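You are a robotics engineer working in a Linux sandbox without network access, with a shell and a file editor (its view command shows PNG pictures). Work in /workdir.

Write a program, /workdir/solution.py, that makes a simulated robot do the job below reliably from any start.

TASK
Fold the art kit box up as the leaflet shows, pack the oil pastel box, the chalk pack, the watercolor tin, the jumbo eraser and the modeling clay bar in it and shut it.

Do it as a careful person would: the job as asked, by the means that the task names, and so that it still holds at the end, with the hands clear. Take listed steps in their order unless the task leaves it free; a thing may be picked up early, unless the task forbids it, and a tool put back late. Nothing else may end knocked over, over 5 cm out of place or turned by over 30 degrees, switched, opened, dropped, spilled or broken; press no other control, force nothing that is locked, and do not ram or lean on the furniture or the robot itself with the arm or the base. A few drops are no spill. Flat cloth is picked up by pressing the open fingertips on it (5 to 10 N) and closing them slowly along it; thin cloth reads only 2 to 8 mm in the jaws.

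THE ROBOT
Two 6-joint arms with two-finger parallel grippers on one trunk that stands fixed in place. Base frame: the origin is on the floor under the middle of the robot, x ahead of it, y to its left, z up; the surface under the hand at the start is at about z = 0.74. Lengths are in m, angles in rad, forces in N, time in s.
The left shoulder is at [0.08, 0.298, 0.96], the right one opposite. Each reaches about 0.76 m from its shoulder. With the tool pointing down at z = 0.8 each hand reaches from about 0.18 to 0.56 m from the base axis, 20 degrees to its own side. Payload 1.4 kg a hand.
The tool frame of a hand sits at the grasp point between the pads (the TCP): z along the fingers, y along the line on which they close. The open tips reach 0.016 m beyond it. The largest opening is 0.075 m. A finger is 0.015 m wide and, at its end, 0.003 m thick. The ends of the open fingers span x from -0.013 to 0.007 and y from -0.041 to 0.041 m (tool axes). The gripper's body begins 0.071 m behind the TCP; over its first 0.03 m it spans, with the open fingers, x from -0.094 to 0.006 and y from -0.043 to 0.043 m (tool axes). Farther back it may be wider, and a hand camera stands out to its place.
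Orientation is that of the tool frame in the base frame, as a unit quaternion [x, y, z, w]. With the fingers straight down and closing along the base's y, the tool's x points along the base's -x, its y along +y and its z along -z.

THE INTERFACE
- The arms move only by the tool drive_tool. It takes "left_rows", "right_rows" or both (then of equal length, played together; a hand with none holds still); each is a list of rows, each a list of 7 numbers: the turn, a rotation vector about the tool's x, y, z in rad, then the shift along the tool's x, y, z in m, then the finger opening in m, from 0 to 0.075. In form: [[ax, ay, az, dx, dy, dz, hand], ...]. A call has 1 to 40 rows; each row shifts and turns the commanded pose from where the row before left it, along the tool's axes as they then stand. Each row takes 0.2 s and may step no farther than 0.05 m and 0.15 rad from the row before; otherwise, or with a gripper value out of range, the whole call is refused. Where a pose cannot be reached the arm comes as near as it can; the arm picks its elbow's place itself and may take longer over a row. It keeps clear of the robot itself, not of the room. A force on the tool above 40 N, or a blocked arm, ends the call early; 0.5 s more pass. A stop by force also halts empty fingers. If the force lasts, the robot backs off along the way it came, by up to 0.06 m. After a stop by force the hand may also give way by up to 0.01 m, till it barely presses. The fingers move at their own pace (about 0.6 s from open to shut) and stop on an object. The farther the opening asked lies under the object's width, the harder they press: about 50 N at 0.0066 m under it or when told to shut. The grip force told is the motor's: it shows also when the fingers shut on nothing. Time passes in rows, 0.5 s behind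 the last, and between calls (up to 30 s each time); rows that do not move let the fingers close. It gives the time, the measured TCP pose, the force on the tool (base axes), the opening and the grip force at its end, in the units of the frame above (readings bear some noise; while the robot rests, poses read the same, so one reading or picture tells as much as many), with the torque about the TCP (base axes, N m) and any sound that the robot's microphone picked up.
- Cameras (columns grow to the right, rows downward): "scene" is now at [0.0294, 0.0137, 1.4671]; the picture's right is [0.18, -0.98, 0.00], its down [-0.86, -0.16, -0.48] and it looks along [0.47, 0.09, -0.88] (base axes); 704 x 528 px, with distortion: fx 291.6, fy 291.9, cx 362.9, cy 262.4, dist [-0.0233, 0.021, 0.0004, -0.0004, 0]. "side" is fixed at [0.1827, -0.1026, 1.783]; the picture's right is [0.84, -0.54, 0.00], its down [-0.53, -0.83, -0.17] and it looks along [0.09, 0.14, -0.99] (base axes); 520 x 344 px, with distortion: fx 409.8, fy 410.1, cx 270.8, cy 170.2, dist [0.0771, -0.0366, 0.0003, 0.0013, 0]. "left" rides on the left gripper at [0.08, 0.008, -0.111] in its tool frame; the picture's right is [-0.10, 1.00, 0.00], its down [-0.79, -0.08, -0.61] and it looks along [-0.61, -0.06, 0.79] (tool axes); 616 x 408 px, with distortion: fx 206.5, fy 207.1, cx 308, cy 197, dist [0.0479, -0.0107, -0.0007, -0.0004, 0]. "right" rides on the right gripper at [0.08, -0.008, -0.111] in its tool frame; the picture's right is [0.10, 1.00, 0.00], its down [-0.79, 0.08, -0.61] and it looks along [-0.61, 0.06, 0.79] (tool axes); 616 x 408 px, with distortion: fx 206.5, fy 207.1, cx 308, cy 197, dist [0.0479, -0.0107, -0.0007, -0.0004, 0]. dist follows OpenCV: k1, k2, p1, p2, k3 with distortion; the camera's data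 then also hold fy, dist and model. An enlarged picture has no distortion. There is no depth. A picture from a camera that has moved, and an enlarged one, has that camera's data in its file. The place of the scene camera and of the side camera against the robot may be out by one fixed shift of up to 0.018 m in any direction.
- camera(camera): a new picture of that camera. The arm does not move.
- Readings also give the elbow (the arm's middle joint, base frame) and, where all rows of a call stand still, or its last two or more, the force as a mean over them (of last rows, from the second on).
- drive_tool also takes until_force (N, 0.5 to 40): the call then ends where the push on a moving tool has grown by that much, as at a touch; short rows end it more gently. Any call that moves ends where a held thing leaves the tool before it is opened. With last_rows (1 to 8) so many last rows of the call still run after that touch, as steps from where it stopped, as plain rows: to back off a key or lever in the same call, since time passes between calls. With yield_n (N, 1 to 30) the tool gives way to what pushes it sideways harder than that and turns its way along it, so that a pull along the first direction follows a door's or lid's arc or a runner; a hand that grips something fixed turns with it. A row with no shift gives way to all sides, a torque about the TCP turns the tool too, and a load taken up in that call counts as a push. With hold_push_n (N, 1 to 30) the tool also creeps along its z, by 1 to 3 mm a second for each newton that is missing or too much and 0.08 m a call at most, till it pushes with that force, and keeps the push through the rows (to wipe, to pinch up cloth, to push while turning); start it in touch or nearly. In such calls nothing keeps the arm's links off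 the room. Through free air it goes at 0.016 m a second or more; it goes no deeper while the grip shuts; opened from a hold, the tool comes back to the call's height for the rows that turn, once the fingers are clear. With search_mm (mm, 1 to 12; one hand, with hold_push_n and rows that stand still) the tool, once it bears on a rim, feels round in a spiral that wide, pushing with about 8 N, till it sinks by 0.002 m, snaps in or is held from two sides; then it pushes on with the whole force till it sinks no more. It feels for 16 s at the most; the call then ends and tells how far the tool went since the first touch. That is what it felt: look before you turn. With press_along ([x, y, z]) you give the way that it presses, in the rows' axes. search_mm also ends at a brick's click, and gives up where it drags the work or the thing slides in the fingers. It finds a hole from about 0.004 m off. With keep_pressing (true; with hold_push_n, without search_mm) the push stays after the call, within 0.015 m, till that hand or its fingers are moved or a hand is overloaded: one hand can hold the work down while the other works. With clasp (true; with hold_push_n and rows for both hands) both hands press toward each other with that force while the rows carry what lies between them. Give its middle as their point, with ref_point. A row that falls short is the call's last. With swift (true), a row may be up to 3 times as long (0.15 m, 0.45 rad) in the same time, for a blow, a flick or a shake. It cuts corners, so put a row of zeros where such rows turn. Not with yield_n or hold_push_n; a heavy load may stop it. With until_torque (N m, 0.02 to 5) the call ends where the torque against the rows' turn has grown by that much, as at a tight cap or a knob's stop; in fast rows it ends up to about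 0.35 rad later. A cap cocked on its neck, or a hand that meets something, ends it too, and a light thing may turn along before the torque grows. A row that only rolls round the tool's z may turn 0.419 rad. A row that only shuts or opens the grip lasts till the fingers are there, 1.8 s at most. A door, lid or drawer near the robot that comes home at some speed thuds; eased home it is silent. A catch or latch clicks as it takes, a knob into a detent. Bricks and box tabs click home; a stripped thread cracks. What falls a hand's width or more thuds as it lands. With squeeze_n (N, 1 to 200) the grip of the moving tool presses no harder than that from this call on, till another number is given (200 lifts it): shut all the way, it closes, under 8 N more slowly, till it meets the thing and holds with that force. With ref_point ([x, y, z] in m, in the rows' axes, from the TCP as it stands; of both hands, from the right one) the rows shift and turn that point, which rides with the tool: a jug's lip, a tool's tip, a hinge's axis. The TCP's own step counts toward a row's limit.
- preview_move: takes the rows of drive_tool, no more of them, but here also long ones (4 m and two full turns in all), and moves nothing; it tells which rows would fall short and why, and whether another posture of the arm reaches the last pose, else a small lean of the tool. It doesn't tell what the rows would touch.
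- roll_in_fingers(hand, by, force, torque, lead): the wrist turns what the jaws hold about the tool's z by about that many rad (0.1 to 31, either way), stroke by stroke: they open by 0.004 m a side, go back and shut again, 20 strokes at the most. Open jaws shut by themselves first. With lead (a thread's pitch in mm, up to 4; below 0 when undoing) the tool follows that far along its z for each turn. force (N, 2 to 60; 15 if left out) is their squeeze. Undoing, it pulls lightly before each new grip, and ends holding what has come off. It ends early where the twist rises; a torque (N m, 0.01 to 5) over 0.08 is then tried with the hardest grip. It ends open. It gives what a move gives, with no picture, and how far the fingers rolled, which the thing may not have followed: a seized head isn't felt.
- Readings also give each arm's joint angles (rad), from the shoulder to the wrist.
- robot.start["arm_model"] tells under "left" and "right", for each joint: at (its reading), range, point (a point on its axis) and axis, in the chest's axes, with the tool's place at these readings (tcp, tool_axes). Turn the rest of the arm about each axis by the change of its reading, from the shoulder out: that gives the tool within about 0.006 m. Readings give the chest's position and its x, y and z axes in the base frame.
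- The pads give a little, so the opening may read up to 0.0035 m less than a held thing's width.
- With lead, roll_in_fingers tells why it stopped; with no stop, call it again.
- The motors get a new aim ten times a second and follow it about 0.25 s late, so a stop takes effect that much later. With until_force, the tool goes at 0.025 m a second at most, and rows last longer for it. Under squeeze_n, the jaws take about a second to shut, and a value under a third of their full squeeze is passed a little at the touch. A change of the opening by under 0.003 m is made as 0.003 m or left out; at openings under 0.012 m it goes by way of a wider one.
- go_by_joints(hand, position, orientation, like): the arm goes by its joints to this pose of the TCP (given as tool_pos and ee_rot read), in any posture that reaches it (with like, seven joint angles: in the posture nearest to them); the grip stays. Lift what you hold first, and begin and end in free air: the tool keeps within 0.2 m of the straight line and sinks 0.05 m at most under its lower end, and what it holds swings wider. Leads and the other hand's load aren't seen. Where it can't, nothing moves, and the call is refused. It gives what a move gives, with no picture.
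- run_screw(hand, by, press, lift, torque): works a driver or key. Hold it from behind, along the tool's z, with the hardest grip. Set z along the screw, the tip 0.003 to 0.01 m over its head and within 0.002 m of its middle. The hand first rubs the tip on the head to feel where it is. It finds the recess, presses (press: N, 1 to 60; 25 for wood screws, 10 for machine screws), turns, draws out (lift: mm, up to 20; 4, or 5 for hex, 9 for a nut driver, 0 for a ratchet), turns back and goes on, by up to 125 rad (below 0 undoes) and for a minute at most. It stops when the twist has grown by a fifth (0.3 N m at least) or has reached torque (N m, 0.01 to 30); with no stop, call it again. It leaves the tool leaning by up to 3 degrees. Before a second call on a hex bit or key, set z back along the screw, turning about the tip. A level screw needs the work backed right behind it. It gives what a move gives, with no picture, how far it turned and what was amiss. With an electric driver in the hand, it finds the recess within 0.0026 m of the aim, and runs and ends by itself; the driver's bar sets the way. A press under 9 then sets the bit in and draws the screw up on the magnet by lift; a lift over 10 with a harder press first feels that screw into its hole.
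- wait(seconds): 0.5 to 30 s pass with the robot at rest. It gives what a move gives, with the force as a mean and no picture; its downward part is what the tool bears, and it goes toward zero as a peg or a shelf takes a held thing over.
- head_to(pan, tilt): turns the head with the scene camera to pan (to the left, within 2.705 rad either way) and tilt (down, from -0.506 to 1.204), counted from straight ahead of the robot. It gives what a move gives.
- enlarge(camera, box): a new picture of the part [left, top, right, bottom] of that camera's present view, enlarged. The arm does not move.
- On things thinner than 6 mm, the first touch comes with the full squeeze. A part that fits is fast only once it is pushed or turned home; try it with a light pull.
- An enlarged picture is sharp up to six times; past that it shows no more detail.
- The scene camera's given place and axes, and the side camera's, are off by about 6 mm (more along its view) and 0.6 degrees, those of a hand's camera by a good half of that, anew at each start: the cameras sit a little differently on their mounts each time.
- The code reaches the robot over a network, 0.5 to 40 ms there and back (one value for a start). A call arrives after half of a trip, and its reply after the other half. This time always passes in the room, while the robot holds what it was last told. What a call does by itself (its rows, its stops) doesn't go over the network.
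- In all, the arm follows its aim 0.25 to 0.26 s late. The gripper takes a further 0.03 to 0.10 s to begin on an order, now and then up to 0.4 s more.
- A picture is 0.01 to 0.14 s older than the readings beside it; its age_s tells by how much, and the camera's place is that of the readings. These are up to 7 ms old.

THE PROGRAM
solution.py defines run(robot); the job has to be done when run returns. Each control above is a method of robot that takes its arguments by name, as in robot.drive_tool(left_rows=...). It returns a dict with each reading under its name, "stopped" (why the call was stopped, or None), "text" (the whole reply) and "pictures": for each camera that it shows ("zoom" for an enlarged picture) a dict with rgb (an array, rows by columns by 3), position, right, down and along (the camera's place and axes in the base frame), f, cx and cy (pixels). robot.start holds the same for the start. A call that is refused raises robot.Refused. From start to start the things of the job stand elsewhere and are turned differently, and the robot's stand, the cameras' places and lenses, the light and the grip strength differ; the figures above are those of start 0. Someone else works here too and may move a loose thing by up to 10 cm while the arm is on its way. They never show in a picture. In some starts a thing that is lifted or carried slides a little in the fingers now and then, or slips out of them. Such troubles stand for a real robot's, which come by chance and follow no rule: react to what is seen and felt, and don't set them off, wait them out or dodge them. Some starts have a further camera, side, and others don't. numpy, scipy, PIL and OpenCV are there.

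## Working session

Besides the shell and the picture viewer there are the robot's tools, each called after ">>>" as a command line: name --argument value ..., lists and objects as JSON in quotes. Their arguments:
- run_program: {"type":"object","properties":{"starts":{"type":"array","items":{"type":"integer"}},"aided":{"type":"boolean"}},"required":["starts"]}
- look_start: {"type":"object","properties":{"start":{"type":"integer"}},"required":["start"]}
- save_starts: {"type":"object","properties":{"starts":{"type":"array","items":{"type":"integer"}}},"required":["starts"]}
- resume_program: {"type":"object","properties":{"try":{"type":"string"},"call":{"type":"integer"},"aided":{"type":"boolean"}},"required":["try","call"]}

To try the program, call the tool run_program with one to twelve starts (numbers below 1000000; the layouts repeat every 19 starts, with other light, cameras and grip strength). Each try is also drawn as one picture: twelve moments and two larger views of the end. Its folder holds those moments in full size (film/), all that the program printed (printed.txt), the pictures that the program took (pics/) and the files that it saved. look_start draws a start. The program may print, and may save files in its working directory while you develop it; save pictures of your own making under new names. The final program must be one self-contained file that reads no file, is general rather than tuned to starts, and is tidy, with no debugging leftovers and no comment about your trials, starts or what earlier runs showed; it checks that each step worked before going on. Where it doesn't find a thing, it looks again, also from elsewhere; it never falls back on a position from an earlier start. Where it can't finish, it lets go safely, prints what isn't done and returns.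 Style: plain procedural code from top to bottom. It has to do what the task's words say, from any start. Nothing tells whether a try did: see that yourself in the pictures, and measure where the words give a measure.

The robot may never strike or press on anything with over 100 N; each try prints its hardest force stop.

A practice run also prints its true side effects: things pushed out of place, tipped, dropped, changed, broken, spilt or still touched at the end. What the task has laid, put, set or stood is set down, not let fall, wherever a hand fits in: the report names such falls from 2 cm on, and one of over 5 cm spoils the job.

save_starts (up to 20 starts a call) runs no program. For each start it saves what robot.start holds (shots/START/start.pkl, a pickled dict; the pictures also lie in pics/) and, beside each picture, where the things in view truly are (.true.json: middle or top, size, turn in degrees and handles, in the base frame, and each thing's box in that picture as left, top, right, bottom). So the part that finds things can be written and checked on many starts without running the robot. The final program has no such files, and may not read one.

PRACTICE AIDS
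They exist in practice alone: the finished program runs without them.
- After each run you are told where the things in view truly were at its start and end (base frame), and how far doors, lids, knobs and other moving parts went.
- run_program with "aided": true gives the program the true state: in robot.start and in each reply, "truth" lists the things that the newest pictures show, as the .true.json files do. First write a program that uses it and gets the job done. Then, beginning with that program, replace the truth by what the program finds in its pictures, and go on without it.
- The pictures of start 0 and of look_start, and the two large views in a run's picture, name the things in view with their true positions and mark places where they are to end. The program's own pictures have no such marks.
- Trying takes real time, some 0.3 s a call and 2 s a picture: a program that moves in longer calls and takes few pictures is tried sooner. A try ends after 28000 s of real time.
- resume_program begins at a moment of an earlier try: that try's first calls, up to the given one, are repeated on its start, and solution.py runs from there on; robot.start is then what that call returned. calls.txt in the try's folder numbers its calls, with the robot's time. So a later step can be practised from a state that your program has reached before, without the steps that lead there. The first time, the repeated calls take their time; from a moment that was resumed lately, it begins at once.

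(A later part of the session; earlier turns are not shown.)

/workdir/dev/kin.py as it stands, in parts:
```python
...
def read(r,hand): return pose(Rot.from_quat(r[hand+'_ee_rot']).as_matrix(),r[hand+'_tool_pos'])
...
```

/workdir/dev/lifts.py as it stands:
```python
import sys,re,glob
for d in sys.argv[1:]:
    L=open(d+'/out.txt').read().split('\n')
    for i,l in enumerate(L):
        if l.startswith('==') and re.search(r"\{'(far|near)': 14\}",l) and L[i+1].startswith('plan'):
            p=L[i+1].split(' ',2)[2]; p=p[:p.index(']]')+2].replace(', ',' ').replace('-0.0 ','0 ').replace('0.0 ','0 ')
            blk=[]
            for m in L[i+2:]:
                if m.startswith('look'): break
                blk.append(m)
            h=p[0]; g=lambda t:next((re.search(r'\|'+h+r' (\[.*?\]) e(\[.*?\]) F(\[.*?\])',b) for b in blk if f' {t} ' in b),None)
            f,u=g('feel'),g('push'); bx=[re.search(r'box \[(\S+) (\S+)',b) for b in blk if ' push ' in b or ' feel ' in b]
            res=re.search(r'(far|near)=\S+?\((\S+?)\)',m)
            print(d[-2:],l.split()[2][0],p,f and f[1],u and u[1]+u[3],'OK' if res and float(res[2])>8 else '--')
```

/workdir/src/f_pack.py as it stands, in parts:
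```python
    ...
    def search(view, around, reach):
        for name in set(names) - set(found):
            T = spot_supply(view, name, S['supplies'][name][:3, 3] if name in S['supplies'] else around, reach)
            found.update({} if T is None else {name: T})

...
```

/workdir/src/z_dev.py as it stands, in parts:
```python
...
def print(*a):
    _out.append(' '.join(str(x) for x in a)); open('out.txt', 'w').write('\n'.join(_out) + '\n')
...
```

```bash
cd /workdir; cat src/f_pack.py
```

```text
# ---------------------------------------------------------------- sliding things over the table

def drag(spots, shift, push):
    """Press the shut fingers on one of these spots and draw what lies under them along by `shift` (box frame)."""
    ways, cloud = [], box_cloud(S['angles'])
    for hand in HANDS:
        options = holds(hand, spots, -push * Z, cloud)
        for k in range(0, len(options['cost']), len(options['cost']) // 120 + 1):
            spot, R = options['spot'][k] + S['floor'][hand] * Z, options['R'][k]
            pull = push * (0.4 * unit(shift) - Z)
            ways.append((options['cost'][k], hand, dict(
                near=[stop(spot + 14 * Z, R)], land=[stop(spot + z * Z, R) for z in (9, 6.5, 4, 1.5, -1)],
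                pull=[stop(spot, R, force=-push * Z), stop(spot, R, force=pull), stop(spot + shift, R, force=pull)],
                leave=[stop(spot + shift, R, force=-push * Z), stop(spot + shift, R), stop(spot + shift + 15 * Z, R)])))
    _, hand, way, _ = reachable(ways)[0]
    print('plan drag', hand, ints(in_box(carry(way['near'][0]['T'], TIP))), ints(shift), (S['box'][:3, :3].T @ way['near'][0]['T'][:3, [0, 2]]).T.round(2).tolist())
    travel({hand: way['near'][0], OTHER[hand]: parked(OTHER[hand])})
    move(hand, *way['land'], *way['pull'], *way['leave'], step=8); st('dragged', [hand])


def carry_box(goal):
    """Take the box by a side wall and slide it to this place."""
    shifts = [between(S['box'], goal, t) @ np.linalg.inv(S['box']) for t in np.linspace(0, 1.08, 6)]

    def stops(hand, side, along, v, slant):
        point = on_panel(side, ((SIDE_U + 29) * (1 if side == 'far' else -1), v)) + S['floor'][hand] * Z
        grip = stop(point, axes(swing(slant, -Z, -along), swing(slant, along, -Z)))
        way = [dict(grip, T=shift @ grip['T']) for shift in shifts]
        return dict(near=[raised(grip, 45, 40)], take=[raised(grip, 0, 40)] + [grip] * 4, slide=way,
                    leave=[raised(way[-1], 0, 30)] * 3 + [raised(way[-1], 45, 30)])

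    def with_lid(cost, hand, stops, c):
        ends = np.array([c[0, 1], carry(np.linalg.inv(shifts[-1]), c[0, -2])])
        return cost + 200 * max(0.015 - (lid.query(ends)[0] - RADII).min(), 0)

    lid = box_cloud(S['angles'], names=('lid', 'flap', 'far wing', 'near wing'))
    ways = reachable([(abs(slant - 10) / 20 + abs(v) / 40, hand, stops(hand, side, along, v, slant))
                      for side in ('far', 'near') if S['angles'][side] > 70 for hand in HANDS
                      for along in (V, -V) for v in (-20, 0, 20) for slant in (-10, 0, 10, 20, 30)])
    _, hand, way, _ = min(ways, key=lambda way: with_lid(*way))
    print('plan carry', hand, ints(in_box(carry(way['near'][0]['T'], TIP))))
    travel({hand: way['near'][0], OTHER[hand]: parked(OTHER[hand])})
    move(hand, *way['take'], *way['slide'], *way['leave'], step=15); st('left')


def has_wall():
    return max(S['angles']['far'], S['angles']['near']) > 70


def move_box(goal):
    if has_wall():
        carry_box(goal)
    else:
        drag([(u, v, CARD, np.hypot(u, v + 70) / 80) for u in (-40, 0) for v in (-70, -30, 10)], in_box(goal[:3, 3]), 8)
    S['box'] = goal


def place_costs(places, best):
    """How unfit these places (x, y, degrees) are for the box: off the best one, or too near the other things."""
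    boxes = pose(turn(2, np.radians(places[:, 2])), places * [1, 1, 0] + TABLE * Z)
    rim = carry(frames_for(angle_row())[RIM_PANEL], RIM)[::3]
    points = carry(boxes[:, None], rim / 1000)
    costs = np.linalg.norm((places - best) / [0.025, 0.04, 10], axis=1) + 200 * np.maximum(0.015 - leaflet_gap(points).min(1), 0)
    if S['supplies']:
        mat = np.concatenate([carry(T, grid(span(0.07, 0.02), span(0.02, 0.02), [0])) for T in S['supplies'].values()])
        gaps = cKDTree(mat[:, :2]).query(points[:, rim[:, 2] < 40, :2], distance_upper_bound=0.05)[0].min(1)
        costs += 200 * np.maximum((0.03 if S['angles']['top'] < 25 else 0.015) - gaps, 0) + 15 * (gaps < 0.01)
    return boxes, costs


def best_plan(planner, names, best, moves):
    """The plan for folding one of these creases, and the place where the box should lie for it."""
    here = S['box']
    now = np.array([*here[:2, 3], np.degrees(np.arctan2(here[1, 0], here[0, 0]))])
    places = np.r_[[now], grid(np.arange(max(0.33, S['first x'] - 0.09), 0.47, 0.0125), np.arange(-0.26, -0.06, 0.02),
                               np.arange(-36, 13, 4.) if has_wall() else now[2:])]
    boxes, costs = place_costs(places, best)
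    costs[1:] += (1.5 if has_wall() else 5) + 2 * moves + whim(len(costs) - 1) - S['failures']
    found, tried = (np.inf,), []
    for k in np.argsort(costs):
        if costs[k] + 1.5 > found[0] or len(tried) >= (10 if found[0] < np.inf else 40):
            break
        if k == 0 or all(np.abs((places[k] - other) / [0.02, 0.03, 7]).max() > 1 for other in tried):
            tried.append(places[k])
            S['box'] = boxes[k]
            for name in names:
                with suppress(Trouble):
                    plan = planner(name)
                    found = min(found, (costs[k] + plan['cost'], plan, boxes[k] if k else None), key=lambda f: f[0])
                    if plan['cost'] < 2.5:
                        break
    S['box'] = here
    if len(found) == 1:
        raise NoPosture('no posture found')
    return found[1:]


# ---------------------------------------------------------------- packing

MAT = 5.0
# Length, width and height; hue and its leeway; range of saturation; the squeeze that it takes; its place and way in the box.
SUPPLIES = {
    'chalk pack': dict(size=(85, 44, 21), hue=(130, 45), saturation=(0.12, 1), squeeze=12, slot=(38, -15), way=U),
    'watercolor tin': dict(size=(100, 40, 17), hue=(222, 22), saturation=(0.24, 1), squeeze=12, slot=(36, 38), way=U),
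    'modeling clay bar': dict(size=(75, 28, 20), hue=(32, 24), saturation=(0.42, 1), squeeze=6, slot=(22, -62), way=U),
    'oil pastel box': dict(size=(90, 50, 18), hue=(288, 48), saturation=(0.15, 1), squeeze=12, slot=(-58, -28), way=V),
    'jumbo eraser': dict(size=(62, 26, 18), hue=(352, 30), saturation=(0.1, 0.66), squeeze=6, slot=(-56, 45), way=U)}


def likeness(view, name):
    """How much each pixel looks like a thing's colour, or like white print or glare on it."""
    def disc(mm):
        return cv2.getStructuringElement(cv2.MORPH_ELLIPSE, (int(mm * view['scale']) | 1,) * 2)

    hue, saturation, value = cv2.split(cv2.cvtColor(view['rgb'].astype(np.float32), cv2.COLOR_RGB2HSV))
    (middle, leeway), (least, most) = SUPPLIES[name]['hue'], SUPPLIES[name]['saturation']
    like = np.prod(np.clip([3 - 3 * np.abs((hue - middle + 180) % 360 - 180) / leeway, (saturation - least) / 0.1,
                            (most - saturation) / 0.1 + 1, (saturation * value - 12) / 12], 0, 1), 0)
    like = cv2.morphologyEx(like, cv2.MORPH_OPEN, disc(1.5))
    pale = np.clip((value * (1 - saturation) - 150) / 60, 0, 0.7)
    return cv2.morphologyEx(np.maximum(like, np.minimum(pale, cv2.dilate(like, disc(12)))), cv2.MORPH_CLOSE, disc(15))


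def spot_supply(view, name, around, reach):
    """The pose (x along its length) of this thing near a point of the room, or None: a patch of its colour
    and shape, with white print on it and nothing gaudy around it."""
    half = np.array(SUPPLIES[name]['size']) / 2000
    origin = pose(np.eye(3), [*around[:2], TABLE + MAT / 1000 + half[2]])
    like, white, gaudy = likeness(view, name), view['rgb'].min(2).astype(float), np.ptp(view['rgb'], axis=2).astype(float)
    sharp = cv2.GaussianBlur(like, (0, 0), 1.2 * view['scale'])
    ends, sides = (grid([-1, 1], [-0.7, -0.25, 0.25, 0.7])[:, k] for k in ([0, 1], [1, 0]))

    def ring(mm, level):
        return np.c_[np.r_[ends, sides] * half[:2] + mm / 1000 * np.trunc(np.r_[ends, sides]), np.full(16, level * half[2])]

    def seen(image, rows, *points):
        spots = pixels(view, carry(slid(origin, rows)[:, None], np.concatenate(points)), view['eye'])
        return np.where(((spots > 0) & (spots < image.shape[::-1])).all(-1), sample(image, spots), 0.4)

    def fit(rows):
        like = seen(sharp, rows, ring(-9, 1), ring(-2.5, 1), ring(2.5, 1), ring(2.5, -1)).reshape(-1, 4, 4, 4)
        steps = like[:, :2].mean((1, 3)) - like[:, 2:].min(1).mean(2)
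        return (steps.mean(1) + np.minimum(steps.min(1), 0.5)) / 1.5

    places = span(1000 * reach, 5)
    rows = grid(places, places, [0])
    plan = seen(sharp, rows, [half * Z]).reshape(len(places), -1)
    blobs = gaussian_filter(plan, 95 * half[0]) - 0.7 * gaussian_filter(plan, 190 * half[0])
    rows = rows[np.argsort(-(blobs * (blobs == maximum_filter(blobs, 7))).ravel())[:7]]
    for steps in (grid(span(12, 6), span(12, 6), span(84, 12)), *[k * grid(*[span(2, 1)] * 3) for k in (3, 2, 1)]):
        rows = np.array([best_of(row + steps, fit) for row in rows])
    lettering = np.diff(np.percentile(seen(white, rows, grid(span(0.8, 0.1), span(0.8, 0.2), [1]) * half), [30, 92], 1), axis=0)[0]
    beside = seen(gaudy, rows, ring(5, 1), ring(5, -1)).reshape(-1, 2, 4, 4).min(1).mean(2).max(1)
    merits = fit(rows) - np.maximum(50 - lettering, 0) / 150 - np.maximum(beside - 45, 0) / 100 - np.hypot(*rows.T[:2]) / 2500
    k = merits.argmax()
    S['fit'] = merits[k]; S['features'] = np.array([fit(rows)[k], lettering[k], 0, beside[k]])
    return slid(origin, rows[k]) if merits[k] > 0.55 else None


def find_supplies(names, elsewhere):
    """Look for these things with the head's camera and, if need be, with the left hand's from several sides."""
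    def search(view, around, reach):
        for name in set(names) - set(found):
            T = spot_supply(view, name, S['supplies'][name][:3, 3] if name in S['supplies'] else around, reach)
            found.update({} if T is None else {name: T})

    found, around = {}, np.array([0.42, 0.2, TABLE])
    search(take_view('scene', around + grid([-0.27, 0.3], [-0.45, 0.3], [0])), around, 0.32)
    if len(found) >= 2:
        around = np.median([T[:3, 3] for T in found.values()], 0)
    for x in (0.22, 0.4, 0.6) * elsewhere:
        if len(found) < len(names):
            area = grid([x - 0.06, x, x + 0.06], around[1] + span(0.1, 0.05), [TABLE])
            tips = grid([0.25, 0.33, 0.41, 0.49], [around[1], around[1] + 0.08], [TABLE + 0.15])
            travel({'left': view_stops('left', tips, area, 1)[0]})
            search(take_view('left', np.r_[area - 0.06 * (U + V), area + 0.06 * (U + V)]), area.mean(0), 0.2)
    S['supplies'].update(found)
    return found


def lies_in_box(name):
    length, width, _ = SUPPLIES[name]['size']
    corners = in_box(carry(S['supplies'][name], grid([-length, length], [-width, width], [0]) / 2000))
    return np.all(np.abs(corners[:, :2]) < [SIDE_U + 2, FRONT_V + 2])


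def packing_stops(hand, name, middle, length, slot, slant, lean):
    """Take a thing (its middle's place under it, the way of its length) across its width and set it on its slot."""
    width = SUPPLIES[name]['size'][1]

    def at(foot, along, w, up=0, leaning=0, press=0):
        down = swing(leaning, swing(slant, -Z, -along), np.cross(Z, along))
        low = 4 + abs(np.sin(np.radians(leaning))) * width / 2
        return stop(foot + (low + up + S['floor'][hand]) * Z, axes(down, swing(slant, along, -Z)), w, -press * Z)

    place, wide = np.array([*SUPPLIES[name]['slot'], CARD]), min(width + 22, 75)
    over = [at(middle, length, 0, 66), at(place, slot, 0, 66)]
    q = np.linspace(*[joints_for(hand, p['T']) for p in over], 12)[1:-1]
    across = [dict(over[0], T=pose(turn(2, np.arctan2(*T[1::-1, 1]) - np.arctan2(*over[0]['T'][1::-1, 1]))
                                   @ over[0]['T'][:3, :3], [*T[:2, 3], over[0]['T'][2, 3]])) for T in tool_at(hand, q)]
    return dict(near=[at(middle, length, 75, 45, lean)], down=[at(middle, length, wide, 30, lean), at(middle, length, wide, 0, lean)],
                grip=[at(middle, length, 0, 0, lean)], lift=[at(middle, length, 0, 15, lean), over[0]],
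                across=across + over[1:], lower=[at(place, slot, 0, 8)], land=[at(place, slot, 0, -2), at(place, slot, 0, -2, press=2)],
                leave=[at(place, slot, width + 5, -1)] * 4 + [at(place, slot, width + 5, 25), at(place, slot, width + 5, 66)])


def packing_way(name):
    """The hand and its way for packing a thing; an awkward one only when drawing the thing nearer has failed."""
    T = np.linalg.inv(S['box']) @ S['supplies'][name]
    middle = T[:3, 3] * [1000, 1000, 0] + MAT * Z
    leans = np.degrees(np.arcsin(span(10, 5) / SUPPLIES[name]['size'][1]))
    cost, hand, way, _ = reachable([(slant / 30 + abs(lean) / 5 + (hand == 'right'), hand,
                                     packing_stops(hand, name, middle, a * T[:3, 0], b * SUPPLIES[name]['way'], slant, lean))
                                    for hand in HANDS for a in (1, -1) for b in (1, -1) for slant in (0, 10, 20, 28)
                                    for lean in leans])[0]
    print('way', name, hand, round(cost, 1))
    if cost > 2.5 + 2 * S['failures']:
        raise NoPosture(f'the {name} is hard to reach')
    return hand, way


def pack(name):
    """Go over a thing, look at it closely, take it and set it in the box."""
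    hand, way = packing_way(name)
    for _ in range(3):
        if distance(S['aim'][hand]['T'], way['near'][0]['T'])[0] > 0.01:
            travel({hand: way['near'][0], OTHER[hand]: parked(OTHER[hand])})
        before = S['supplies'][name]
        T = spot_supply(take_view(hand, carry(before, grid([-0.08, 0.07], [-0.1, 0.1], [0]))), name, before[:3, 3], 0.13)
        if T is None and name not in S['missed']:
            S['missed'].add(name)
            raise Trouble(f'the {name} is not where it was')
        if T is None:
            break
        S['supplies'][name] = T
        print('seen', name, ints(1000 * (T - before)[:2, 3]), item_error(name))
        hand, way = packing_way(name)
        if np.all(np.array(distance(S['aim'][hand]['T'], way['near'][0]['T'])) < [0.02, 0.25]):
            break
    print('plan', name, hand, (S['box'][:3, :3].T @ way['land'][0]['T'][:3, [0, 2]]).T.round(2).tolist())
    move(hand, *way['near'], *way['down'], step=10); st('down', [hand])
    move(hand, *way['grip'], rest=7, squeeze_n=SUPPLIES[name]['squeeze']); st('grip', [hand])
    if abs(1000 * S['reading'][hand + '_gripper_width'] - SUPPLIES[name]['size'][1]) > 10:
        raise Trouble(f'no hold on the {name}')
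    move(hand, *way['lift'], *way['across'], *way['lower'], holding=True, step=20); st('over', [hand])
    move(hand, *way['land'], holding=True, step=3); st('land', [hand])
    if S['reading'][hand + '_gripper_width'] < 0.012:
        raise Trouble(f'the {name} has slipped out')
    move(hand, *way['leave'], step=12, squeeze_n=200)
    S['supplies'][name] = S['box'] @ pose(axes(Z, SUPPLIES[name]['way']), np.array([*SUPPLIES[name]['slot'], CARD]) / 1000)
    S['packed'].add(name)


def draw_in(name):
    """Draw a thing that lies too far off, or too near the stand, toward the middle of the left hand's reach."""
    T = S['supplies'][name]
    way = T[:3, 1] * np.sign(T[0, 1] * (0.4 - T[0, 3])) @ S['box'][:3, :3]
    top = in_box(T[:3, 3]) * [1, 1, 0] + (MAT + SUPPLIES[name]['size'][2]) * Z
    drag([(*(top + d * SUPPLIES[name]['size'][1] * way), d) for d in (0, 0.25)],
         np.clip(1300 * abs(T[0, 3] - 0.4) - 150, 60, 140) * way, 6)
```

```bash
cd /workdir; python3 dev/lifts.py runs/104_* | cut -c1-170; echo; python3 dev/lifts.py runs/09[0-4]_* runs/08[5-9]* 2>/dev/null| cut -c1-170
```

```text
19 f right [136 -28 16] [[-0.21 -0.97 -0.14] [-0.07 0.16 -0.98]] [171 -34 -0] [165 -33 1][-9 -0 -3] --
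19 f right [136 7 16] [[-0.21 -0.97 -0.14] [-0.07 0.16 -0.98]] [173 1 -1] [165 1 0][-10 -0 -2] OK
19 n left [-136 63 16] [[0.2 0.94 -0.26] [0.05 -0.27 -0.96]] [-174 71 2] [-165 70 1][10 0 -1] --
19 n left [-136 63 17] [[0.21 0.97 -0.14] [0.07 -0.16 -0.98]] [-175 69 2] [-164 68 1][10 0 -2] --
19 n left [-136 77 17] [[-0.21 0.97 0.14] [0.07 0.16 -0.98]] [-176 68 3] [-164 69 1][9 0 -2] --
19 n left [-136 63 18] [[0.2 0.94 -0.26] [0.05 -0.27 -0.96]] [-173 69 3] [-164 70 1][10 0 -2] --
19 n left [-136 28 18] [[0.2 0.94 -0.26] [0.05 -0.27 -0.96]] [-175 36 2] [-164 35 2][9 0 -2] --
22 f left [-136 77 16] [[-0.21 0.97 0.14] [0.07 0.16 -0.98]] [-179 71 4] [-167 77 4][9 -1 -2] --
22 f left [-136 42 18] [[-0.21 0.97 0.14] [0.07 0.16 -0.98]] [-176 33 3] [-166 39 5][10 -1 -2] --
22 f left [-136 42 19] [[-0.21 0.97 0.14] [0.07 0.16 -0.98]] [-179 36 4] [-166 43 5][9 -1 -1] --
22 f right [136 -28 16] [[-0.2 -0.94 -0.26] [-0.05 0.27 -0.96]] [171 -34 -0] [165 -31 1][-10 -0 -2] OK
22 n right [-136 -63 16] [[0.21 -0.97 -0.14] [0.07 0.16 -0.98]] [-175 -73 1] [-172 -78 1][10 1 -3] --
22 n left [-136 63 19] [[0.21 0.97 -0.14] [0.07 -0.16 -0.98]] [-178 76 -0] [-170 77 0][10 -1 -3] --
22 n left [-136 28 17] [[0.21 0.97 -0.14] [0.07 -0.16 -0.98]] [-179 37 -1] [-175 43 -1][10 -1 -1] --
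22 n left [-136 77 16] [[-0.21 0.97 0.14] [0.07 0.16 -0.98]] [-170 68 4] [-163 75 5][8 -1 -2] OK
25 f right [136 -63 16] [[0.21 0.97 0.14] [-0.07 0.16 -0.98]] [167 -72 0] [164 -73 0][-10 -0 -1] --
25 f right [136 -63 16] [[0.21 0.97 0.14] [-0.07 0.16 -0.98]] [169 -72 1] [164 -72 0][-10 -0 -1] --
25 f right [136 -77 16] [[-0.21 0.97 -0.14] [-0.07 -0.16 -0.98]] [171 -72 1] [165 -72 1][-10 0 -2] --
25 f right [136 7 16] [[-0.21 -0.97 -0.14] [-0.07 0.16 -0.98]] [169 -3 0] [165 -1 1][-9 0 -2] OK
25 n left [-136 63 16] [[-0.21 -0.97 0.14] [0.07 -0.16 -0.98]] [-174 70 3] [-164 74 2][9 -0 -1] --
25 n left [-136 63 18] [[-0.21 -0.97 0.14] [0.07 -0.16 -0.98]] [-174 69 3] [-163 73 2][9 -0 -1] --
25 n left [-136 63 18] [[-0.21 -0.97 0.14] [0.07 -0.16 -0.98]] [-174 70 3] [-164 74 2][9 -1 -3] --
25 n left [-136 28 18] [[0.2 0.94 -0.26] [0.05 -0.27 -0.96]] [-175 33 4] [-164 38 3][10 -0 -3] --
28 f right [136 7 16] [[-0.2 -0.94 -0.26] [-0.05 0.27 -0.96]] [172 0 -1] [166 1 1][-10 0 -1] OK
28 n left [-136 77 16] [[-0.21 0.97 0.14] [0.07 0.16 -0.98]] [-176 68 5] [-163 72 4][9 -1 -2] --
28 n left [-136 77 18] [[-0.21 0.97 0.14] [0.07 0.16 -0.98]] [-178 70 5] [-163 73 3][9 -1 -1] OK
29 f right [136 -63 16] [[0.21 0.97 0.14] [-0.07 0.16 -0.98]] [171 -71 -1] [165 -71 -1][-10 1 -2] --
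29 f left [-136 63 16] [[-0.21 -0.97 0.14] [0.07 -0.16 -0.98]] [-172 70 1] [-165 76 -1][10 -2 -3] --
29 f left [-136 63 17] [[-0.21 -0.97 0.14] [0.07 -0.16 -0.98]] [-173 69 1] [-166 76 -1][9 -1 -1] --
29 f left [-136 63 17] [[-0.21 -0.97 0.14] [0.07 -0.16 -0.98]] [-172 69 1] [-165 75 -0][10 -1 -2] OK
29 f right [136 -63 15] [[0.21 0.97 0.14] [-0.07 0.16 -0.98]] [171 -70 -2] [166 -71 -2][-10 1 -1] --
29 f right [136 -28 15] [[0.21 0.97 0.14] [-0.07 0.16 -0.98]] [170 -34 -2] [166 -34 -2][-10 0 -0] --
29 f right [136 -63 14] [[0.21 0.97 0.14] [-0.07 0.16 -0.98]] [171 -70 -2] [165 -75 -1][-10 1 -1] --
29 f right [136 -77 14] [[-0.2 0.94 -0.26] [-0.05 -0.27 -0.96]] [169 -69 -1] [165 -68 -1][-10 0 -1] --
31 f left [-136 63 16] [[0.2 0.94 -0.26] [0.05 -0.27 -0.96]] [-174 69 3] [-162 75 1][9 -1 -2] --
31 f left [-136 63 17] [[0.2 0.94 -0.26] [0.05 -0.27 -0.96]] [-173 71 2] [-163 75 1][9 -1 -3] --
31 f left [-136 28 18] [[0.21 0.97 -0.14] [0.07 -0.16 -0.98]] [-175 37 -4] [-162 38 -6][9 -0 -1] OK
31 f right [136 -28 16] [[0.21 0.97 0.14] [-0.07 0.16 -0.98]] [168 -33 -2] [167 -31 -1][-10 -1 -1] --
31 f right [136 -28 15] [[-0.21 -0.97 -0.14] [-0.07 0.16 -0.98]] [169 -33 -3] [166 -31 -1][-9 -0 -4] --
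31 f right [136 -77 14] [[-0.2 0.94 -0.26] [-0.05 -0.27 -0.96]] [170 -69 -1] [164 -68 -0][-9 -0 -3] --
31 f right [136 -63 14] [[-0.21 -0.97 -0.14] [-0.07 0.16 -0.98]] [169 -67 -2] [166 -67 -1][-10 -0 -2] --
33 f right [136 -63 16] [[-0.21 -0.97 -0.14] [-0.07 0.16 -0.98]] [169 -71 -4] [165 -69 -2][-10 -1 -2] --
33 f left [-136 7 16] [[-0.21 0.97 0.14] [0.07 0.16 -0.98]] [-176 -3 -4] [-164 -3 -6][9 1 -2] OK
33 f right [136 -63 14] [[-0.21 -0.97 -0.14] [-0.07 0.16 -0.98]] [170 -69 -3] [161 -70 -2][-9 -1 -2] --
33 f right [136 -63 13] [[-0.21 -0.97 -0.14] [-0.07 0.16 -0.98]] [170 -70 -4] [167 -67 -3][-10 -1 -3] --
33 f right [136 -28 13] [[-0.21 -0.97 -0.14] [-0.07 0.16 -0.98]] [172 -33 -3] [164 -30 -2][-9 -1 -3] --
33 f right [136 -28 13] [[-0.21 -0.97 -0.14] [-0.07 0.16 -0.98]] [161 -33 -1] [122 -34 2][-4 -1 -4] --
33 f right [136 -63 14] [[-0.21 -0.97 -0.14] [-0.07 0.16 -0.98]] [165 -64 -3] [163 -64 -2][-10 -1 -2] --
33 f right [136 7 13] [[-0.21 -0.97 -0.14] [-0.07 0.16 -0.98]] [165 4 -1] [130 2 1][-5 -1 -4] --
34 f left [-136 63 16] [[-0.21 -0.97 0.14] [0.07 -0.16 -0.98]] [-173 69 1] [-165 74 -1][9 -0 -0] --
34 f left [-136 28 16] [[0.21 0.97 -0.14] [0.07 -0.16 -0.98]] [-175 34 1] [-164 38 1][10 -1 -3] --
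34 f left [-136 63 17] [[0.21 0.97 -0.14] [0.07 -0.16 -0.98]] [-175 68 1] [-164 73 1][9 -0 -1] --
34 f left [-136 63 17] [[0.21 0.97 -0.14] [0.07 -0.16 -0.98]] [-175 69 1] [-164 74 1][9 -1 -1] --
34 f left [-136 63 17] [[0.2 0.94 -0.26] [0.05 -0.27 -0.96]] [-174 71 2] [-164 75 0][9 -1 -2] OK
34 f right [136 -63 16] [[0.21 0.97 0.14] [-0.07 0.16 -0.98]] [172 -70 -0] [167 -71 1][-10 1 -2] --
35 f right [136 7 16] [[-0.21 -0.97 -0.14] [-0.07 0.16 -0.98]] [170 1 -1] [165 0 0][-9 -0 -3] OK
35 n left [-136 63 16] [[0.21 0.97 -0.14] [0.07 -0.16 -0.98]] [-177 71 2] [-165 69 0][10 0 -2] --
35 n left [-136 28 17] [[0.21 0.97 -0.14] [0.07 -0.16 -0.98]] [-176 35 2] [-164 35 0][10 0 -1] --
35 n left [-136 63 17] [[0.21 0.97 -0.14] [0.07 -0.16 -0.98]] [-176 71 1] [-162 71 0][9 0 -1] --
35 n left [-136 63 17] [[0.21 0.97 -0.14] [0.07 -0.16 -0.98]] [-177 70 2] [-165 69 0][10 0 -1] --
35 n left [-136 28 17] [[0.21 0.97 -0.14] [0.07 -0.16 -0.98]] [-178 34 2] [-165 34 1][9 1 -1] OK
37 f left [-136 42 16] [[-0.21 0.97 0.14] [0.07 0.16 -0.98]] [-175 33 3] [-165 37 3][9 -0 -2] OK
37 f right [136 -63 16] [[-0.21 -0.97 -0.14] [-0.07 0.16 -0.98]] [170 -67 -3] [165 -65 -2][-9 -1 -3] --
37 f right [136 -63 14] [[-0.2 -0.94 -0.26] [-0.05 0.27 -0.96]] [170 -69 -2] [165 -67 -1][-10 -0 -2] --
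37 f right [136 -63 14] [[-0.21 -0.97 -0.14] [-0.07 0.16 -0.98]] [173 -69 -3] [166 -68 -2][-9 -0 -3] --
37 f right [136 -28 14] [[-0.21 -0.97 -0.14] [-0.07 0.16 -0.98]] [168 -36 -3] None --
37 f right [136 7 13] [[-0.2 -0.94 -0.26] [-0.05 0.27 -0.96]] [160 -3 1] [123 -1 3][-5 -0 -5] --
42 f right [136 -63 16] [[0.21 0.97 0.14] [-0.07 0.16 -0.98]] [173 -71 -2] [167 -74 -2][-9 1 -2] --
42 f right [136 -7 15] [[-0.21 0.97 -0.14] [-0.07 -0.16 -0.98]] [172 -0 -4] [167 1 -3][-10 -0 -3] OK
42 n left [-136 63 16] [[0.21 0.97 -0.14] [0.07 -0.16 -0.98]] [-176 71 3] [-163 75 1][9 -0 -1] --
42 n left [-136 63 17] [[0.2 0.94 -0.26] [0.05 -0.27 -0.96]] [-175 71 3] [-163 73 1][9 -0 -2] --
42 n left [-136 -7 18] [[0.2 0.94 -0.26] [0.05 -0.27 -0.96]] [-173 1 3] [-162 5 1][9 -1 -2] OK

10 f right [136 7 16] [[-0.21 -0.97 -0.14] [-0.07 0.16 -0.98]] [170 0 -1] [166 2 0][-10 0 -3] OK
10 n left [-136 28 16] [[0.2 0.94 -0.26] [0.05 -0.27 -0.96]] None None --
12 f right [136 7 16] [[0.21 0.97 0.14] [-0.07 0.16 -0.98]] [172 1 -2] [167 3 0][-10 -0 -2] OK
18 f left [-136 -7 16] [[0.21 0.97 -0.14] [0.07 -0.16 -0.98]] [-173 -2 2] [-165 1 1][9 -0 -1] OK
18 f right [136 7 16] [[-0.2 -0.94 -0.26] [-0.05 0.27 -0.96]] [170 -1 -3] [167 2 -1][-10 -1 -1] OK
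t9 f right [136 7 16] [[-0.2 -0.94 -0.26] [-0.05 0.27 -0.96]] [173 0 -0] [166 1 1][-10 0 -2] OK
t9 n left [-136 42 16] [[-0.21 0.97 0.14] [0.07 0.16 -0.98]] [-175 34 5] [-163 37 3][9 -1 -2] OK
```

```bash
cd /workdir; for b in 0440 0630 0815; do echo == $b; awk '/^def lift_ways/,/^def side_stops/' bak/src_$b/e_fold.py; grep -n "lift_ways(out" -A1 bak/src_$b/e_fold.py | tail -2; done; ls runs | tr '\n' ' ' | cut -c1-2500
```

```text
== 0440
def lift_ways(out, hinge, length, places, radial, tangential, top):
    """Ways to catch the edge of a flat panel with the tip of a pad and bend it up by `top` degrees."""
    def stops(hand, along, place, slant):
        def at(angle, force=(0, 0, 0), off=0, up=0):
            point = (hinge + off) * out + place * np.cross(Z, out) + length * swing(angle, out)
            return pad(point + (up + S['floor'][hand]) * Z, out, along, 6, slant, 12 * np.sign(slant), 75, force)

        def pushing(angle, share=1):
            return at(angle, share * (min(0.2 + angle / 18, 1) * tangential * swing(angle + 90, out)
                                      - radial * swing(angle, out)))

        return dict(near=[at(0, off=9, up=12)], land=[at(0, off=9, up=-1.5)], feel=[at(0, -5 * Z, off=9)],
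                    push=[at(0, -2 * Z, off=3, up=-1), at(0, -2 * Z - radial * out, up=-1)],
                    fold=[pushing(a) for a in np.linspace(0, top, 8)[1:]],
                    leave=[pushing(0.7 * top, 0.4), at(top / 2), at(top / 2, off=10)])

    return [(abs(slant - 4) / 25 + abs(place) / 100, hand, stops(hand, s * np.cross(Z, out), place, slant))
            for hand in HANDS for s in (1, -1) for place in places for slant in (8, 15, -8)]


def side_stops(hand, out, along, v, slant, now):
101:        return plan_stroke({side: 14}, lift_ways(out, SIDE_U, 52.6, (-35, 0, 35), 9.5, 5.5, 42),
102-                           floor_spots(out, (-20, 5, 30)), 5.5 * out - 18 * Z)
== 0630
def lift_ways(out, hinge, length, places, radial, tangential, top):
    """Ways to catch the edge of a flat panel with the tip of a pad and bend it up by `top` degrees."""
    def stops(hand, along, place, slant):
        def at(angle, force=(0, 0, 0), off=0, up=0):
            point = (hinge + off) * out + place * np.cross(Z, out) + length * swing(angle, out)
            return pad(point + (up + S['floor'][hand]) * Z, out, along, 6, slant, 12 * np.sign(slant), 75, force)

        def pushing(angle, share=1):
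            return at(angle, share * (min(0.2 + angle / 18, 1) * tangential * swing(angle + 90, out)
                                      - radial * swing(angle, out)))

        return dict(near=[at(0, off=9, up=12)], land=[at(0, off=9, up=-1.5)], feel=[at(0, -5 * Z, off=9)],
                    push=[at(0, -2 * Z, off=3, up=-1), at(0, -2 * Z - radial * out, up=-1)],
                    fold=[pushing(a) for a in np.linspace(0, top, 8)[1:]],
                    leave=[pushing(0.7 * top, 0.4), at(top / 2), at(top / 2, off=10)])

    return [(abs(slant - 4) / 25 + abs(place) / 100, hand, stops(hand, s * np.cross(Z, out), place, slant))
            for hand in HANDS for s in (1, -1) for place in places for slant in (8, 15, -8)]


def side_stops(hand, out, along, v, slant, now):
101:        return plan_stroke({side: 14}, lift_ways(out, SIDE_U, 52.6, (-35, 0, 35), 9.5, 5.5, 42),
102-                           floor_spots(out, (-20, 5, 30)), 5.5 * out - 18 * Z)
== 0815
def lift_ways(out, hinge, length, places, radial, tangential, top):
    """Ways to catch the edge of a flat panel with the tip of a pad and bend it up by `top` degrees."""
    def stops(hand, along, place, slant):
        def at(angle, force=(0, 0, 0), off=0, up=0):
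            point = (hinge + off) * out + place * np.cross(Z, out) + length * swing(angle, out)
            return pad(point + (up + S['floor'][hand]) * Z, out, along, 6, slant, 12 * np.sign(slant), 75, force)

        def pushing(angle, share=1):
            return at(angle, share * (min(0.2 + angle / 18, 1) * tangential * swing(angle + 90, out)
                                      - radial * swing(angle, out)))

        return dict(near=[at(0, off=9, up=12)], land=[at(0, off=9, up=-1.5)], feel=[at(0, -5 * Z, off=9)],
                    push=[at(0, -2 * Z, off=3, up=-1), at(0, -2 * Z - radial * out, up=-1)],
                    fold=[pushing(a) for a in np.linspace(0, top, 8)[1:]],
                    leave=[pushing(0.7 * top, 0.4), at(top / 2), at(top / 2, off=10)])

    return [(abs(slant - 4) / 25 + abs(place) / 100, hand, stops(hand, s * np.cross(Z, out), place, slant))
            for hand in HANDS for s in (1, -1) for place in places for slant in (8, 15, -8)]


def side_stops(hand, out, along, v, slant, now):
103:        return plan_stroke({side: 14}, lift_ways(out, SIDE_U, 52.6, (-70, -35, 0, 35, 70), 9.5, 5.5, 42),
104-                           floor_spots(out, (-20, 5, 30)), 5.5 * out - 18 * Z)
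002_start9 003_start9 004_start2 004_start7 004_start9 005_start9 006_start9 007_start9 008_start9 009_start9 010_start9 011_start9 012_start9 013_start9 014_start9 015_start9 016_start9 017_start9 018_start9 019_start9 020_start9 021_start9 022_start9 023_start9 024_start9 025_start9 026_start9 027_start9 028_start9 029_start9 030_start9 031_start9 032_start9 033_start9 034_start9 035_start9 036_start9 037_start9 038_start9 039_start9 040_start9 041_start9 042_start9 043_start9 044_start9 045_start9 046_start9 047_start9 048_start9 049_start9 050_start9 051_start9 052_start9 053_start9 054_start9 055_start9 056_start9 057_start9 058_start9 059_start9 060_start9 061_start9 062_start9 063_start9 064_start9 065_start9 066_start9 067_start9 068_start9 069_start9 070_start9 071_start9 072_start9 073_start9 074_start9 075_start9 076_start9 077_start9 078_start9 079_start9 080_start9 081_start9 082_start23 083_start24 083_start9 084_start9 085_start9 086_start9 087_start9 088_start9 089_start9 090_start9 091_start9 092_start18 092_start4 093_start15 093_start18 093_start4 093_start6 094_start10 094_start12 094_start18 094_start9 095_start9 096_start9 097_start9 098_start9 099_start9 100_start9 101_start9 102_start9 103_start0 103_start1 103_start11 103_start13 103_start14 103_start16 103_start17 103_start2 103_start3 103_start5 103_start7 103_start8 104_start19 104_start20 104_start22 104_start25 104_start28 104_start29 104_start31 104_start33 104_start34 104_start35 104_start37 104_start42 
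```

```bash
cd /workdir; cat > dev/lifts2.py <<'E'
import sys,re,glob
rows=[]
for d in sys.argv[1:]:
    try: L=open(d+'/out.txt').read().split('\n')
    except: continue
    for i,l in enumerate(L):
        if l.startswith('==') and re.search(r"\{'(far|near)': 14\}",l) and L[i+1].startswith('plan'):
            p=L[i+1]; h=p.split()[2][0]
            spot=re.search(r'\]\] \[(.*?)\]',p)[1].split()
            blk=[]
            for m in L[i+2:]:
                if m.startswith('look'): break
                blk.append(m)
            g=lambda t,h=h:next((re.search(r'\|'+h+r' \[(.*?)\] e\[(.*?)\] F\[(.*?)\]',b) for b in blk if f' {t} ' in b),None)
            bx=lambda t:next((re.search(r'box \[(\S+) (\S+) \S+ (\S+)',b) for b in blk if f' {t} ' in b),None)
            u,f=g('push'),g('fold')
            if not u or not f: continue
            res=re.search(r'(far|near)=\S+?\((\S+?)\)',m)
            v=float(u[1].split()[1]); b0,b1,b2=bx('feel'),bx('push'),bx('fold')
            rows.append((abs(v-float(spot[1])),d[5:8]+'_'+d.split('start')[1],h,'push',u[1],'spot',spot[0],spot[1],'fold',f[1],'box',*[b and f'{b[1]},{b[2]},{b[3]}' for b in (b0,b1,b2)],'OK' if res and float(res[2])>8 else '--'))
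for r in sorted(rows): print(*r)
E
python3 dev/lifts2.py runs/104_* runs/09* runs/08*
```

```text
0.0 104_35 r push 165 0 0 spot -20. 0. fold 155 -1 32 box -8,-3,-30 -8,-3,-30 -8,-3,-30 OK
1.0 094_18 l push -165 1 1 spot -5. 0. fold -156 2 31 box 7,8,-27 7,8,-27 7,8,-27 OK
1.0 094_9 r push 166 1 1 spot 5. 0. fold 158 1 30 box -0,-4,-8 -0,-4,-8 -0,-4,-8 OK
1.0 104_19 r push 165 1 0 spot -20. 0. fold 157 1 28 box -8,-2,-36 -8,-2,-36 -8,-2,-36 OK
1.0 104_37 r push 123 -1 3 spot -20. 0. fold 38 -30 19 box 11,5,-19 11,5,-19 11,5,-19 --
2.0 083_9 r push 166 2 0 spot 5. 0. fold 158 1 30 box 0,-4,-8 0,-4,-8 0,-4,-8 OK
2.0 094_10 r push 166 2 0 spot -20. 0. fold 153 1 36 box 4,-8,-25 4,-8,-25 4,-8,-25 OK
2.0 104_33 r push 130 2 1 spot -20. 0. fold 51 -27 22 box 7,11,-20 8,10,-20 8,10,-20 --
3.0 083_24 r push 167 3 3 spot -20. 0. fold 155 2 37 box 6,-1,-346 6,-1,-346 6,-1,-346 OK
3.0 094_12 r push 167 3 0 spot -20. 0. fold 156 3 33 box 8,-9,-1 8,-9,-1 8,-9,-1 OK
27.0 104_33 l push -164 -3 -6 spot 20. -30. fold -154 -3 26 box 5,11,-20 5,11,-20 5,11,-20 OK
29.0 104_28 r push 166 1 1 spot -20. 30. fold 157 0 31 box -0,-4,-8 -0,-4,-8 -0,-4,-8 OK
29.0 104_42 r push 167 1 -3 spot -20. 30. fold 156 1 30 box 5,0,-359 5,0,-359 5,0,-359 OK
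31.0 104_22 r push 165 -31 1 spot -20. 0. fold 155 -36 28 box 21,0,-17 21,0,-17 18,-1,-18 OK
31.0 104_25 r push 165 -1 1 spot -20. 30. fold 154 -2 33 box 12,6,-15 12,6,-15 11,6,-15 OK
33.0 104_19 r push 165 -33 1 spot -20. 0. fold 66 -56 18 box -8,-2,-36 -8,-2,-36 -8,-2,-36 --
34.0 104_35 l push -165 34 1 spot -30. 0. fold -88 30 41 box -8,1,-8 -8,1,-8 -8,1,-8 OK
35.0 104_42 l push -162 5 1 spot 20. -30. fold -154 6 27 box 5,1,-1 5,1,-1 6,1,-1 OK
37.0 083_24 l push -164 37 2 spot -30. 0. fold -156 38 31 box 6,-1,-7 6,-1,-7 6,-1,-7 OK
37.0 104_37 l push -165 37 3 spot 20. 0. fold -158 37 30 box 9,7,-27 9,7,-27 9,7,-27 OK
61.0 104_31 r push 166 -31 -1 spot -20. 30. fold 98 -55 15 box 11,-9,-13 11,-9,-13 2,-9,-16 --
61.0 104_31 r push 167 -31 -1 spot -20. 30. fold 46 -39 7 box 10,-10,-6 10,-10,-6 7,-11,-8 --
64.0 104_29 r push 166 -34 -2 spot -20. 30. fold 41 -40 12 box 3,-7,-11 3,-7,-11 -1,-7,-13 --
64.0 104_33 r push 122 -34 2 spot -20. 30. fold 69 -48 15 box 8,11,-15 8,11,-15 8,11,-15 --
65.0 104_19 l push -164 35 2 spot -30. -30. fold -69 20 60 box -6,1,-11 -6,1,-11 -6,1,-11 --
65.0 104_35 l push -164 35 0 spot -30. -30. fold -79 21 50 box -8,0,-8 -8,0,-8 -7,0,-8 --
67.0 094_9 l push -163 37 3 spot -5. -30. fold -153 39 33 box -0,-4,-8 -0,-4,-8 -0,-4,-8 OK
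68.0 104_19 l push -164 68 1 spot -30. 0. fold -72 49 61 box -7,2,-8 -7,2,-8 -6,2,-8 --
68.0 104_25 l push -164 38 3 spot -5. -30. fold -65 40 44 box 14,3,-356 14,3,-356 16,3,-357 --
68.0 104_31 l push -162 38 -6 spot -30. -30. fold -146 45 21 box 9,-12,-1 9,-12,-1 16,-14,-4 OK
68.0 104_34 l push -164 38 1 spot -30. -30. fold -66 35 54 box -3,-12,-17 -2,-12,-17 -1,-13,-17 --
69.0 083_9 l push -163 39 3 spot -30. -30. fold -153 40 33 box 0,-4,-8 0,-4,-8 0,-4,-8 OK
69.0 104_35 l push -165 69 0 spot -30. 0. fold -75 51 57 box -8,-1,-7 -8,-1,-7 -7,-0,-8 --
70.0 104_19 l push -164 70 1 spot -30. 0. fold -76 54 56 box -6,1,-4 -6,1,-4 -6,1,-4 --
70.0 104_19 l push -165 70 1 spot -30. 0. fold -70 52 59 box -6,1,-8 -6,1,-8 -5,2,-8 --
72.0 104_28 l push -163 72 4 spot -5. 0. fold -81 59 41 box 0,-4,-8 0,-4,-8 1,-4,-8 --
73.0 104_22 l push -166 43 5 spot -5. -30. fold -78 27 39 box 21,-1,-15 21,-1,-16 25,-1,-17 --
73.0 104_25 l push -163 73 2 spot -30. 0. fold -60 61 61 box 10,9,-24 11,8,-24 11,8,-24 --
73.0 104_28 l push -163 73 3 spot -5. 0. fold -155 74 32 box 0,-4,-8 0,-4,-8 0,-4,-9 OK
73.0 104_34 l push -164 73 1 spot -30. 0. fold -64 68 56 box -2,-12,-17 -2,-12,-17 -0,-13,-18 --
73.0 104_42 l push -163 73 1 spot -30. 0. fold -74 64 47 box 5,1,-4 5,1,-4 7,1,-5 --
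74.0 104_25 l push -164 74 2 spot -30. 0. fold -56 60 71 box 10,8,-24 11,9,-24 11,9,-25 --
74.0 104_25 l push -164 74 2 spot -30. 0. fold -59 60 63 box 10,8,-23 10,8,-23 11,8,-24 --
74.0 104_34 l push -164 74 1 spot -30. 0. fold -66 66 57 box -2,-13,-18 -2,-13,-18 -1,-12,-18 --
74.0 104_34 l push -165 74 -1 spot -30. 0. fold -60 80 56 box -3,-13,-15 -3,-14,-15 -1,-13,-15 --
75.0 104_29 l push -165 75 -0 spot -30. 0. fold -157 76 27 box 5,-7,-30 5,-7,-30 5,-7,-30 OK
75.0 104_31 l push -162 75 1 spot -30. 0. fold -65 78 44 box 8,-12,-1 8,-12,-1 8,-12,-1 --
75.0 104_31 l push -163 75 1 spot -30. 0. fold -63 77 45 box 7,-12,-1 7,-12,-1 8,-13,-1 --
75.0 104_34 l push -164 75 0 spot -30. 0. fold -146 77 39 box -1,-12,-18 -1,-12,-18 -0,-12,-19 OK
75.0 104_42 l push -163 75 1 spot -30. 0. fold -77 66 41 box 5,1,-3 5,1,-3 7,1,-4 --
76.0 104_29 l push -165 76 -1 spot -30. 0. fold -59 68 62 box 4,-7,-29 4,-7,-29 5,-7,-30 --
76.0 104_29 l push -166 76 -1 spot -30. 0. fold -60 70 55 box 4,-7,-30 4,-7,-30 5,-7,-30 --
77.0 104_22 l push -170 77 0 spot -30. 0. fold -154 83 22 box 20,-5,-2 20,-5,-2 25,-8,-5 --
94.0 104_33 r push 163 -64 -2 spot -20. 30. fold 124 -89 15 box 7,10,-8 5,9,-9 -15,11,-19 --
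95.0 104_37 r push 165 -65 -2 spot 5. 30. fold 53 -86 13 box 9,3,-7 8,3,-7 -4,7,-15 --
97.0 104_31 r push 166 -67 -1 spot -20. 30. fold 53 -81 17 box 8,-11,-1 8,-11,-1 1,-12,-5 --
97.0 104_33 r push 167 -67 -3 spot -20. 30. fold 51 -85 11 box 8,10,-7 7,10,-7 -10,10,-15 --
97.0 104_37 r push 165 -67 -1 spot 5. 30. fold 47 -87 9 box 9,3,-8 8,3,-8 -7,9,-17 --
98.0 104_29 r push 165 -68 -1 spot -20. 30. fold 35 -75 22 box 1,-6,-4 1,-6,-4 -4,-8,-7 --
98.0 104_31 r push 164 -68 -0 spot -20. 30. fold 43 -83 21 box 11,-8,-14 10,-9,-14 2,-8,-18 --
98.0 104_37 r push 166 -68 -2 spot 5. 30. fold 53 -88 11 box 9,3,-8 9,3,-8 -7,10,-18 --
99.0 104_19 l push -164 69 1 spot -30. -30. fold -79 52 41 box -7,1,-8 -7,1,-8 -6,1,-9 --
99.0 104_33 r push 165 -69 -2 spot 5. 30. fold 57 -85 11 box 6,10,-7 5,10,-8 -13,17,-19 --
99.0 104_35 l push -165 69 0 spot -30. -30. fold -75 52 57 box -8,0,-8 -8,0,-8 -7,-0,-8 --
100.0 104_33 r push 161 -70 -2 spot -20. 30. fold 53 -93 17 box 5,10,-20 3,11,-21 -12,11,-29 --
101.0 104_29 r push 165 -71 -1 spot -20. 30. fold 39 -80 13 box 4,-6,-25 4,-6,-26 -5,-5,-29 --
101.0 104_29 r push 166 -71 -2 spot -20. 30. fold 44 -68 14 box 3,-9,-6 2,-9,-7 -8,-6,-11 --
101.0 104_34 r push 167 -71 1 spot -20. 30. fold 47 -70 10 box -6,-10,-2 -6,-10,-2 -14,-9,-6 --
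101.0 104_35 l push -162 71 0 spot -30. -30. fold -75 50 58 box -8,0,-8 -6,-1,-9 -5,-2,-10 --
102.0 104_25 r push 164 -72 0 spot -20. 30. fold 41 -75 13 box 12,5,-7 12,5,-7 2,6,-12 --
102.0 104_25 r push 165 -72 1 spot -20. 30. fold 39 -81 24 box 12,7,-12 11,6,-12 5,4,-15 --
103.0 104_25 r push 164 -73 0 spot -20. 30. fold 40 -72 13 box 12,4,-3 12,4,-3 4,3,-7 --
104.0 104_42 r push 167 -74 -2 spot -20. 30. fold 46 -59 17 box 5,-0,-356 5,-0,-356 -5,-1,-1 --
105.0 104_22 l push -163 75 5 spot -5. -30. fold -143 79 37 box 21,-4,-8 23,-5,-8 28,-6,-11 OK
105.0 104_29 r push 165 -75 -1 spot -20. 30. fold 44 -64 16 box 1,-8,-359 -1,-7,-360 -10,-4,-4 --
107.0 104_22 l push -167 77 4 spot -30. -30. fold -71 55 49 box 21,-2,-14 21,-2,-14 25,-3,-15 --
108.0 104_22 r push -172 -78 1 spot -30. 30. fold -90 -50 47 box 21,1,-19 21,1,-19 23,2,-18 --
```

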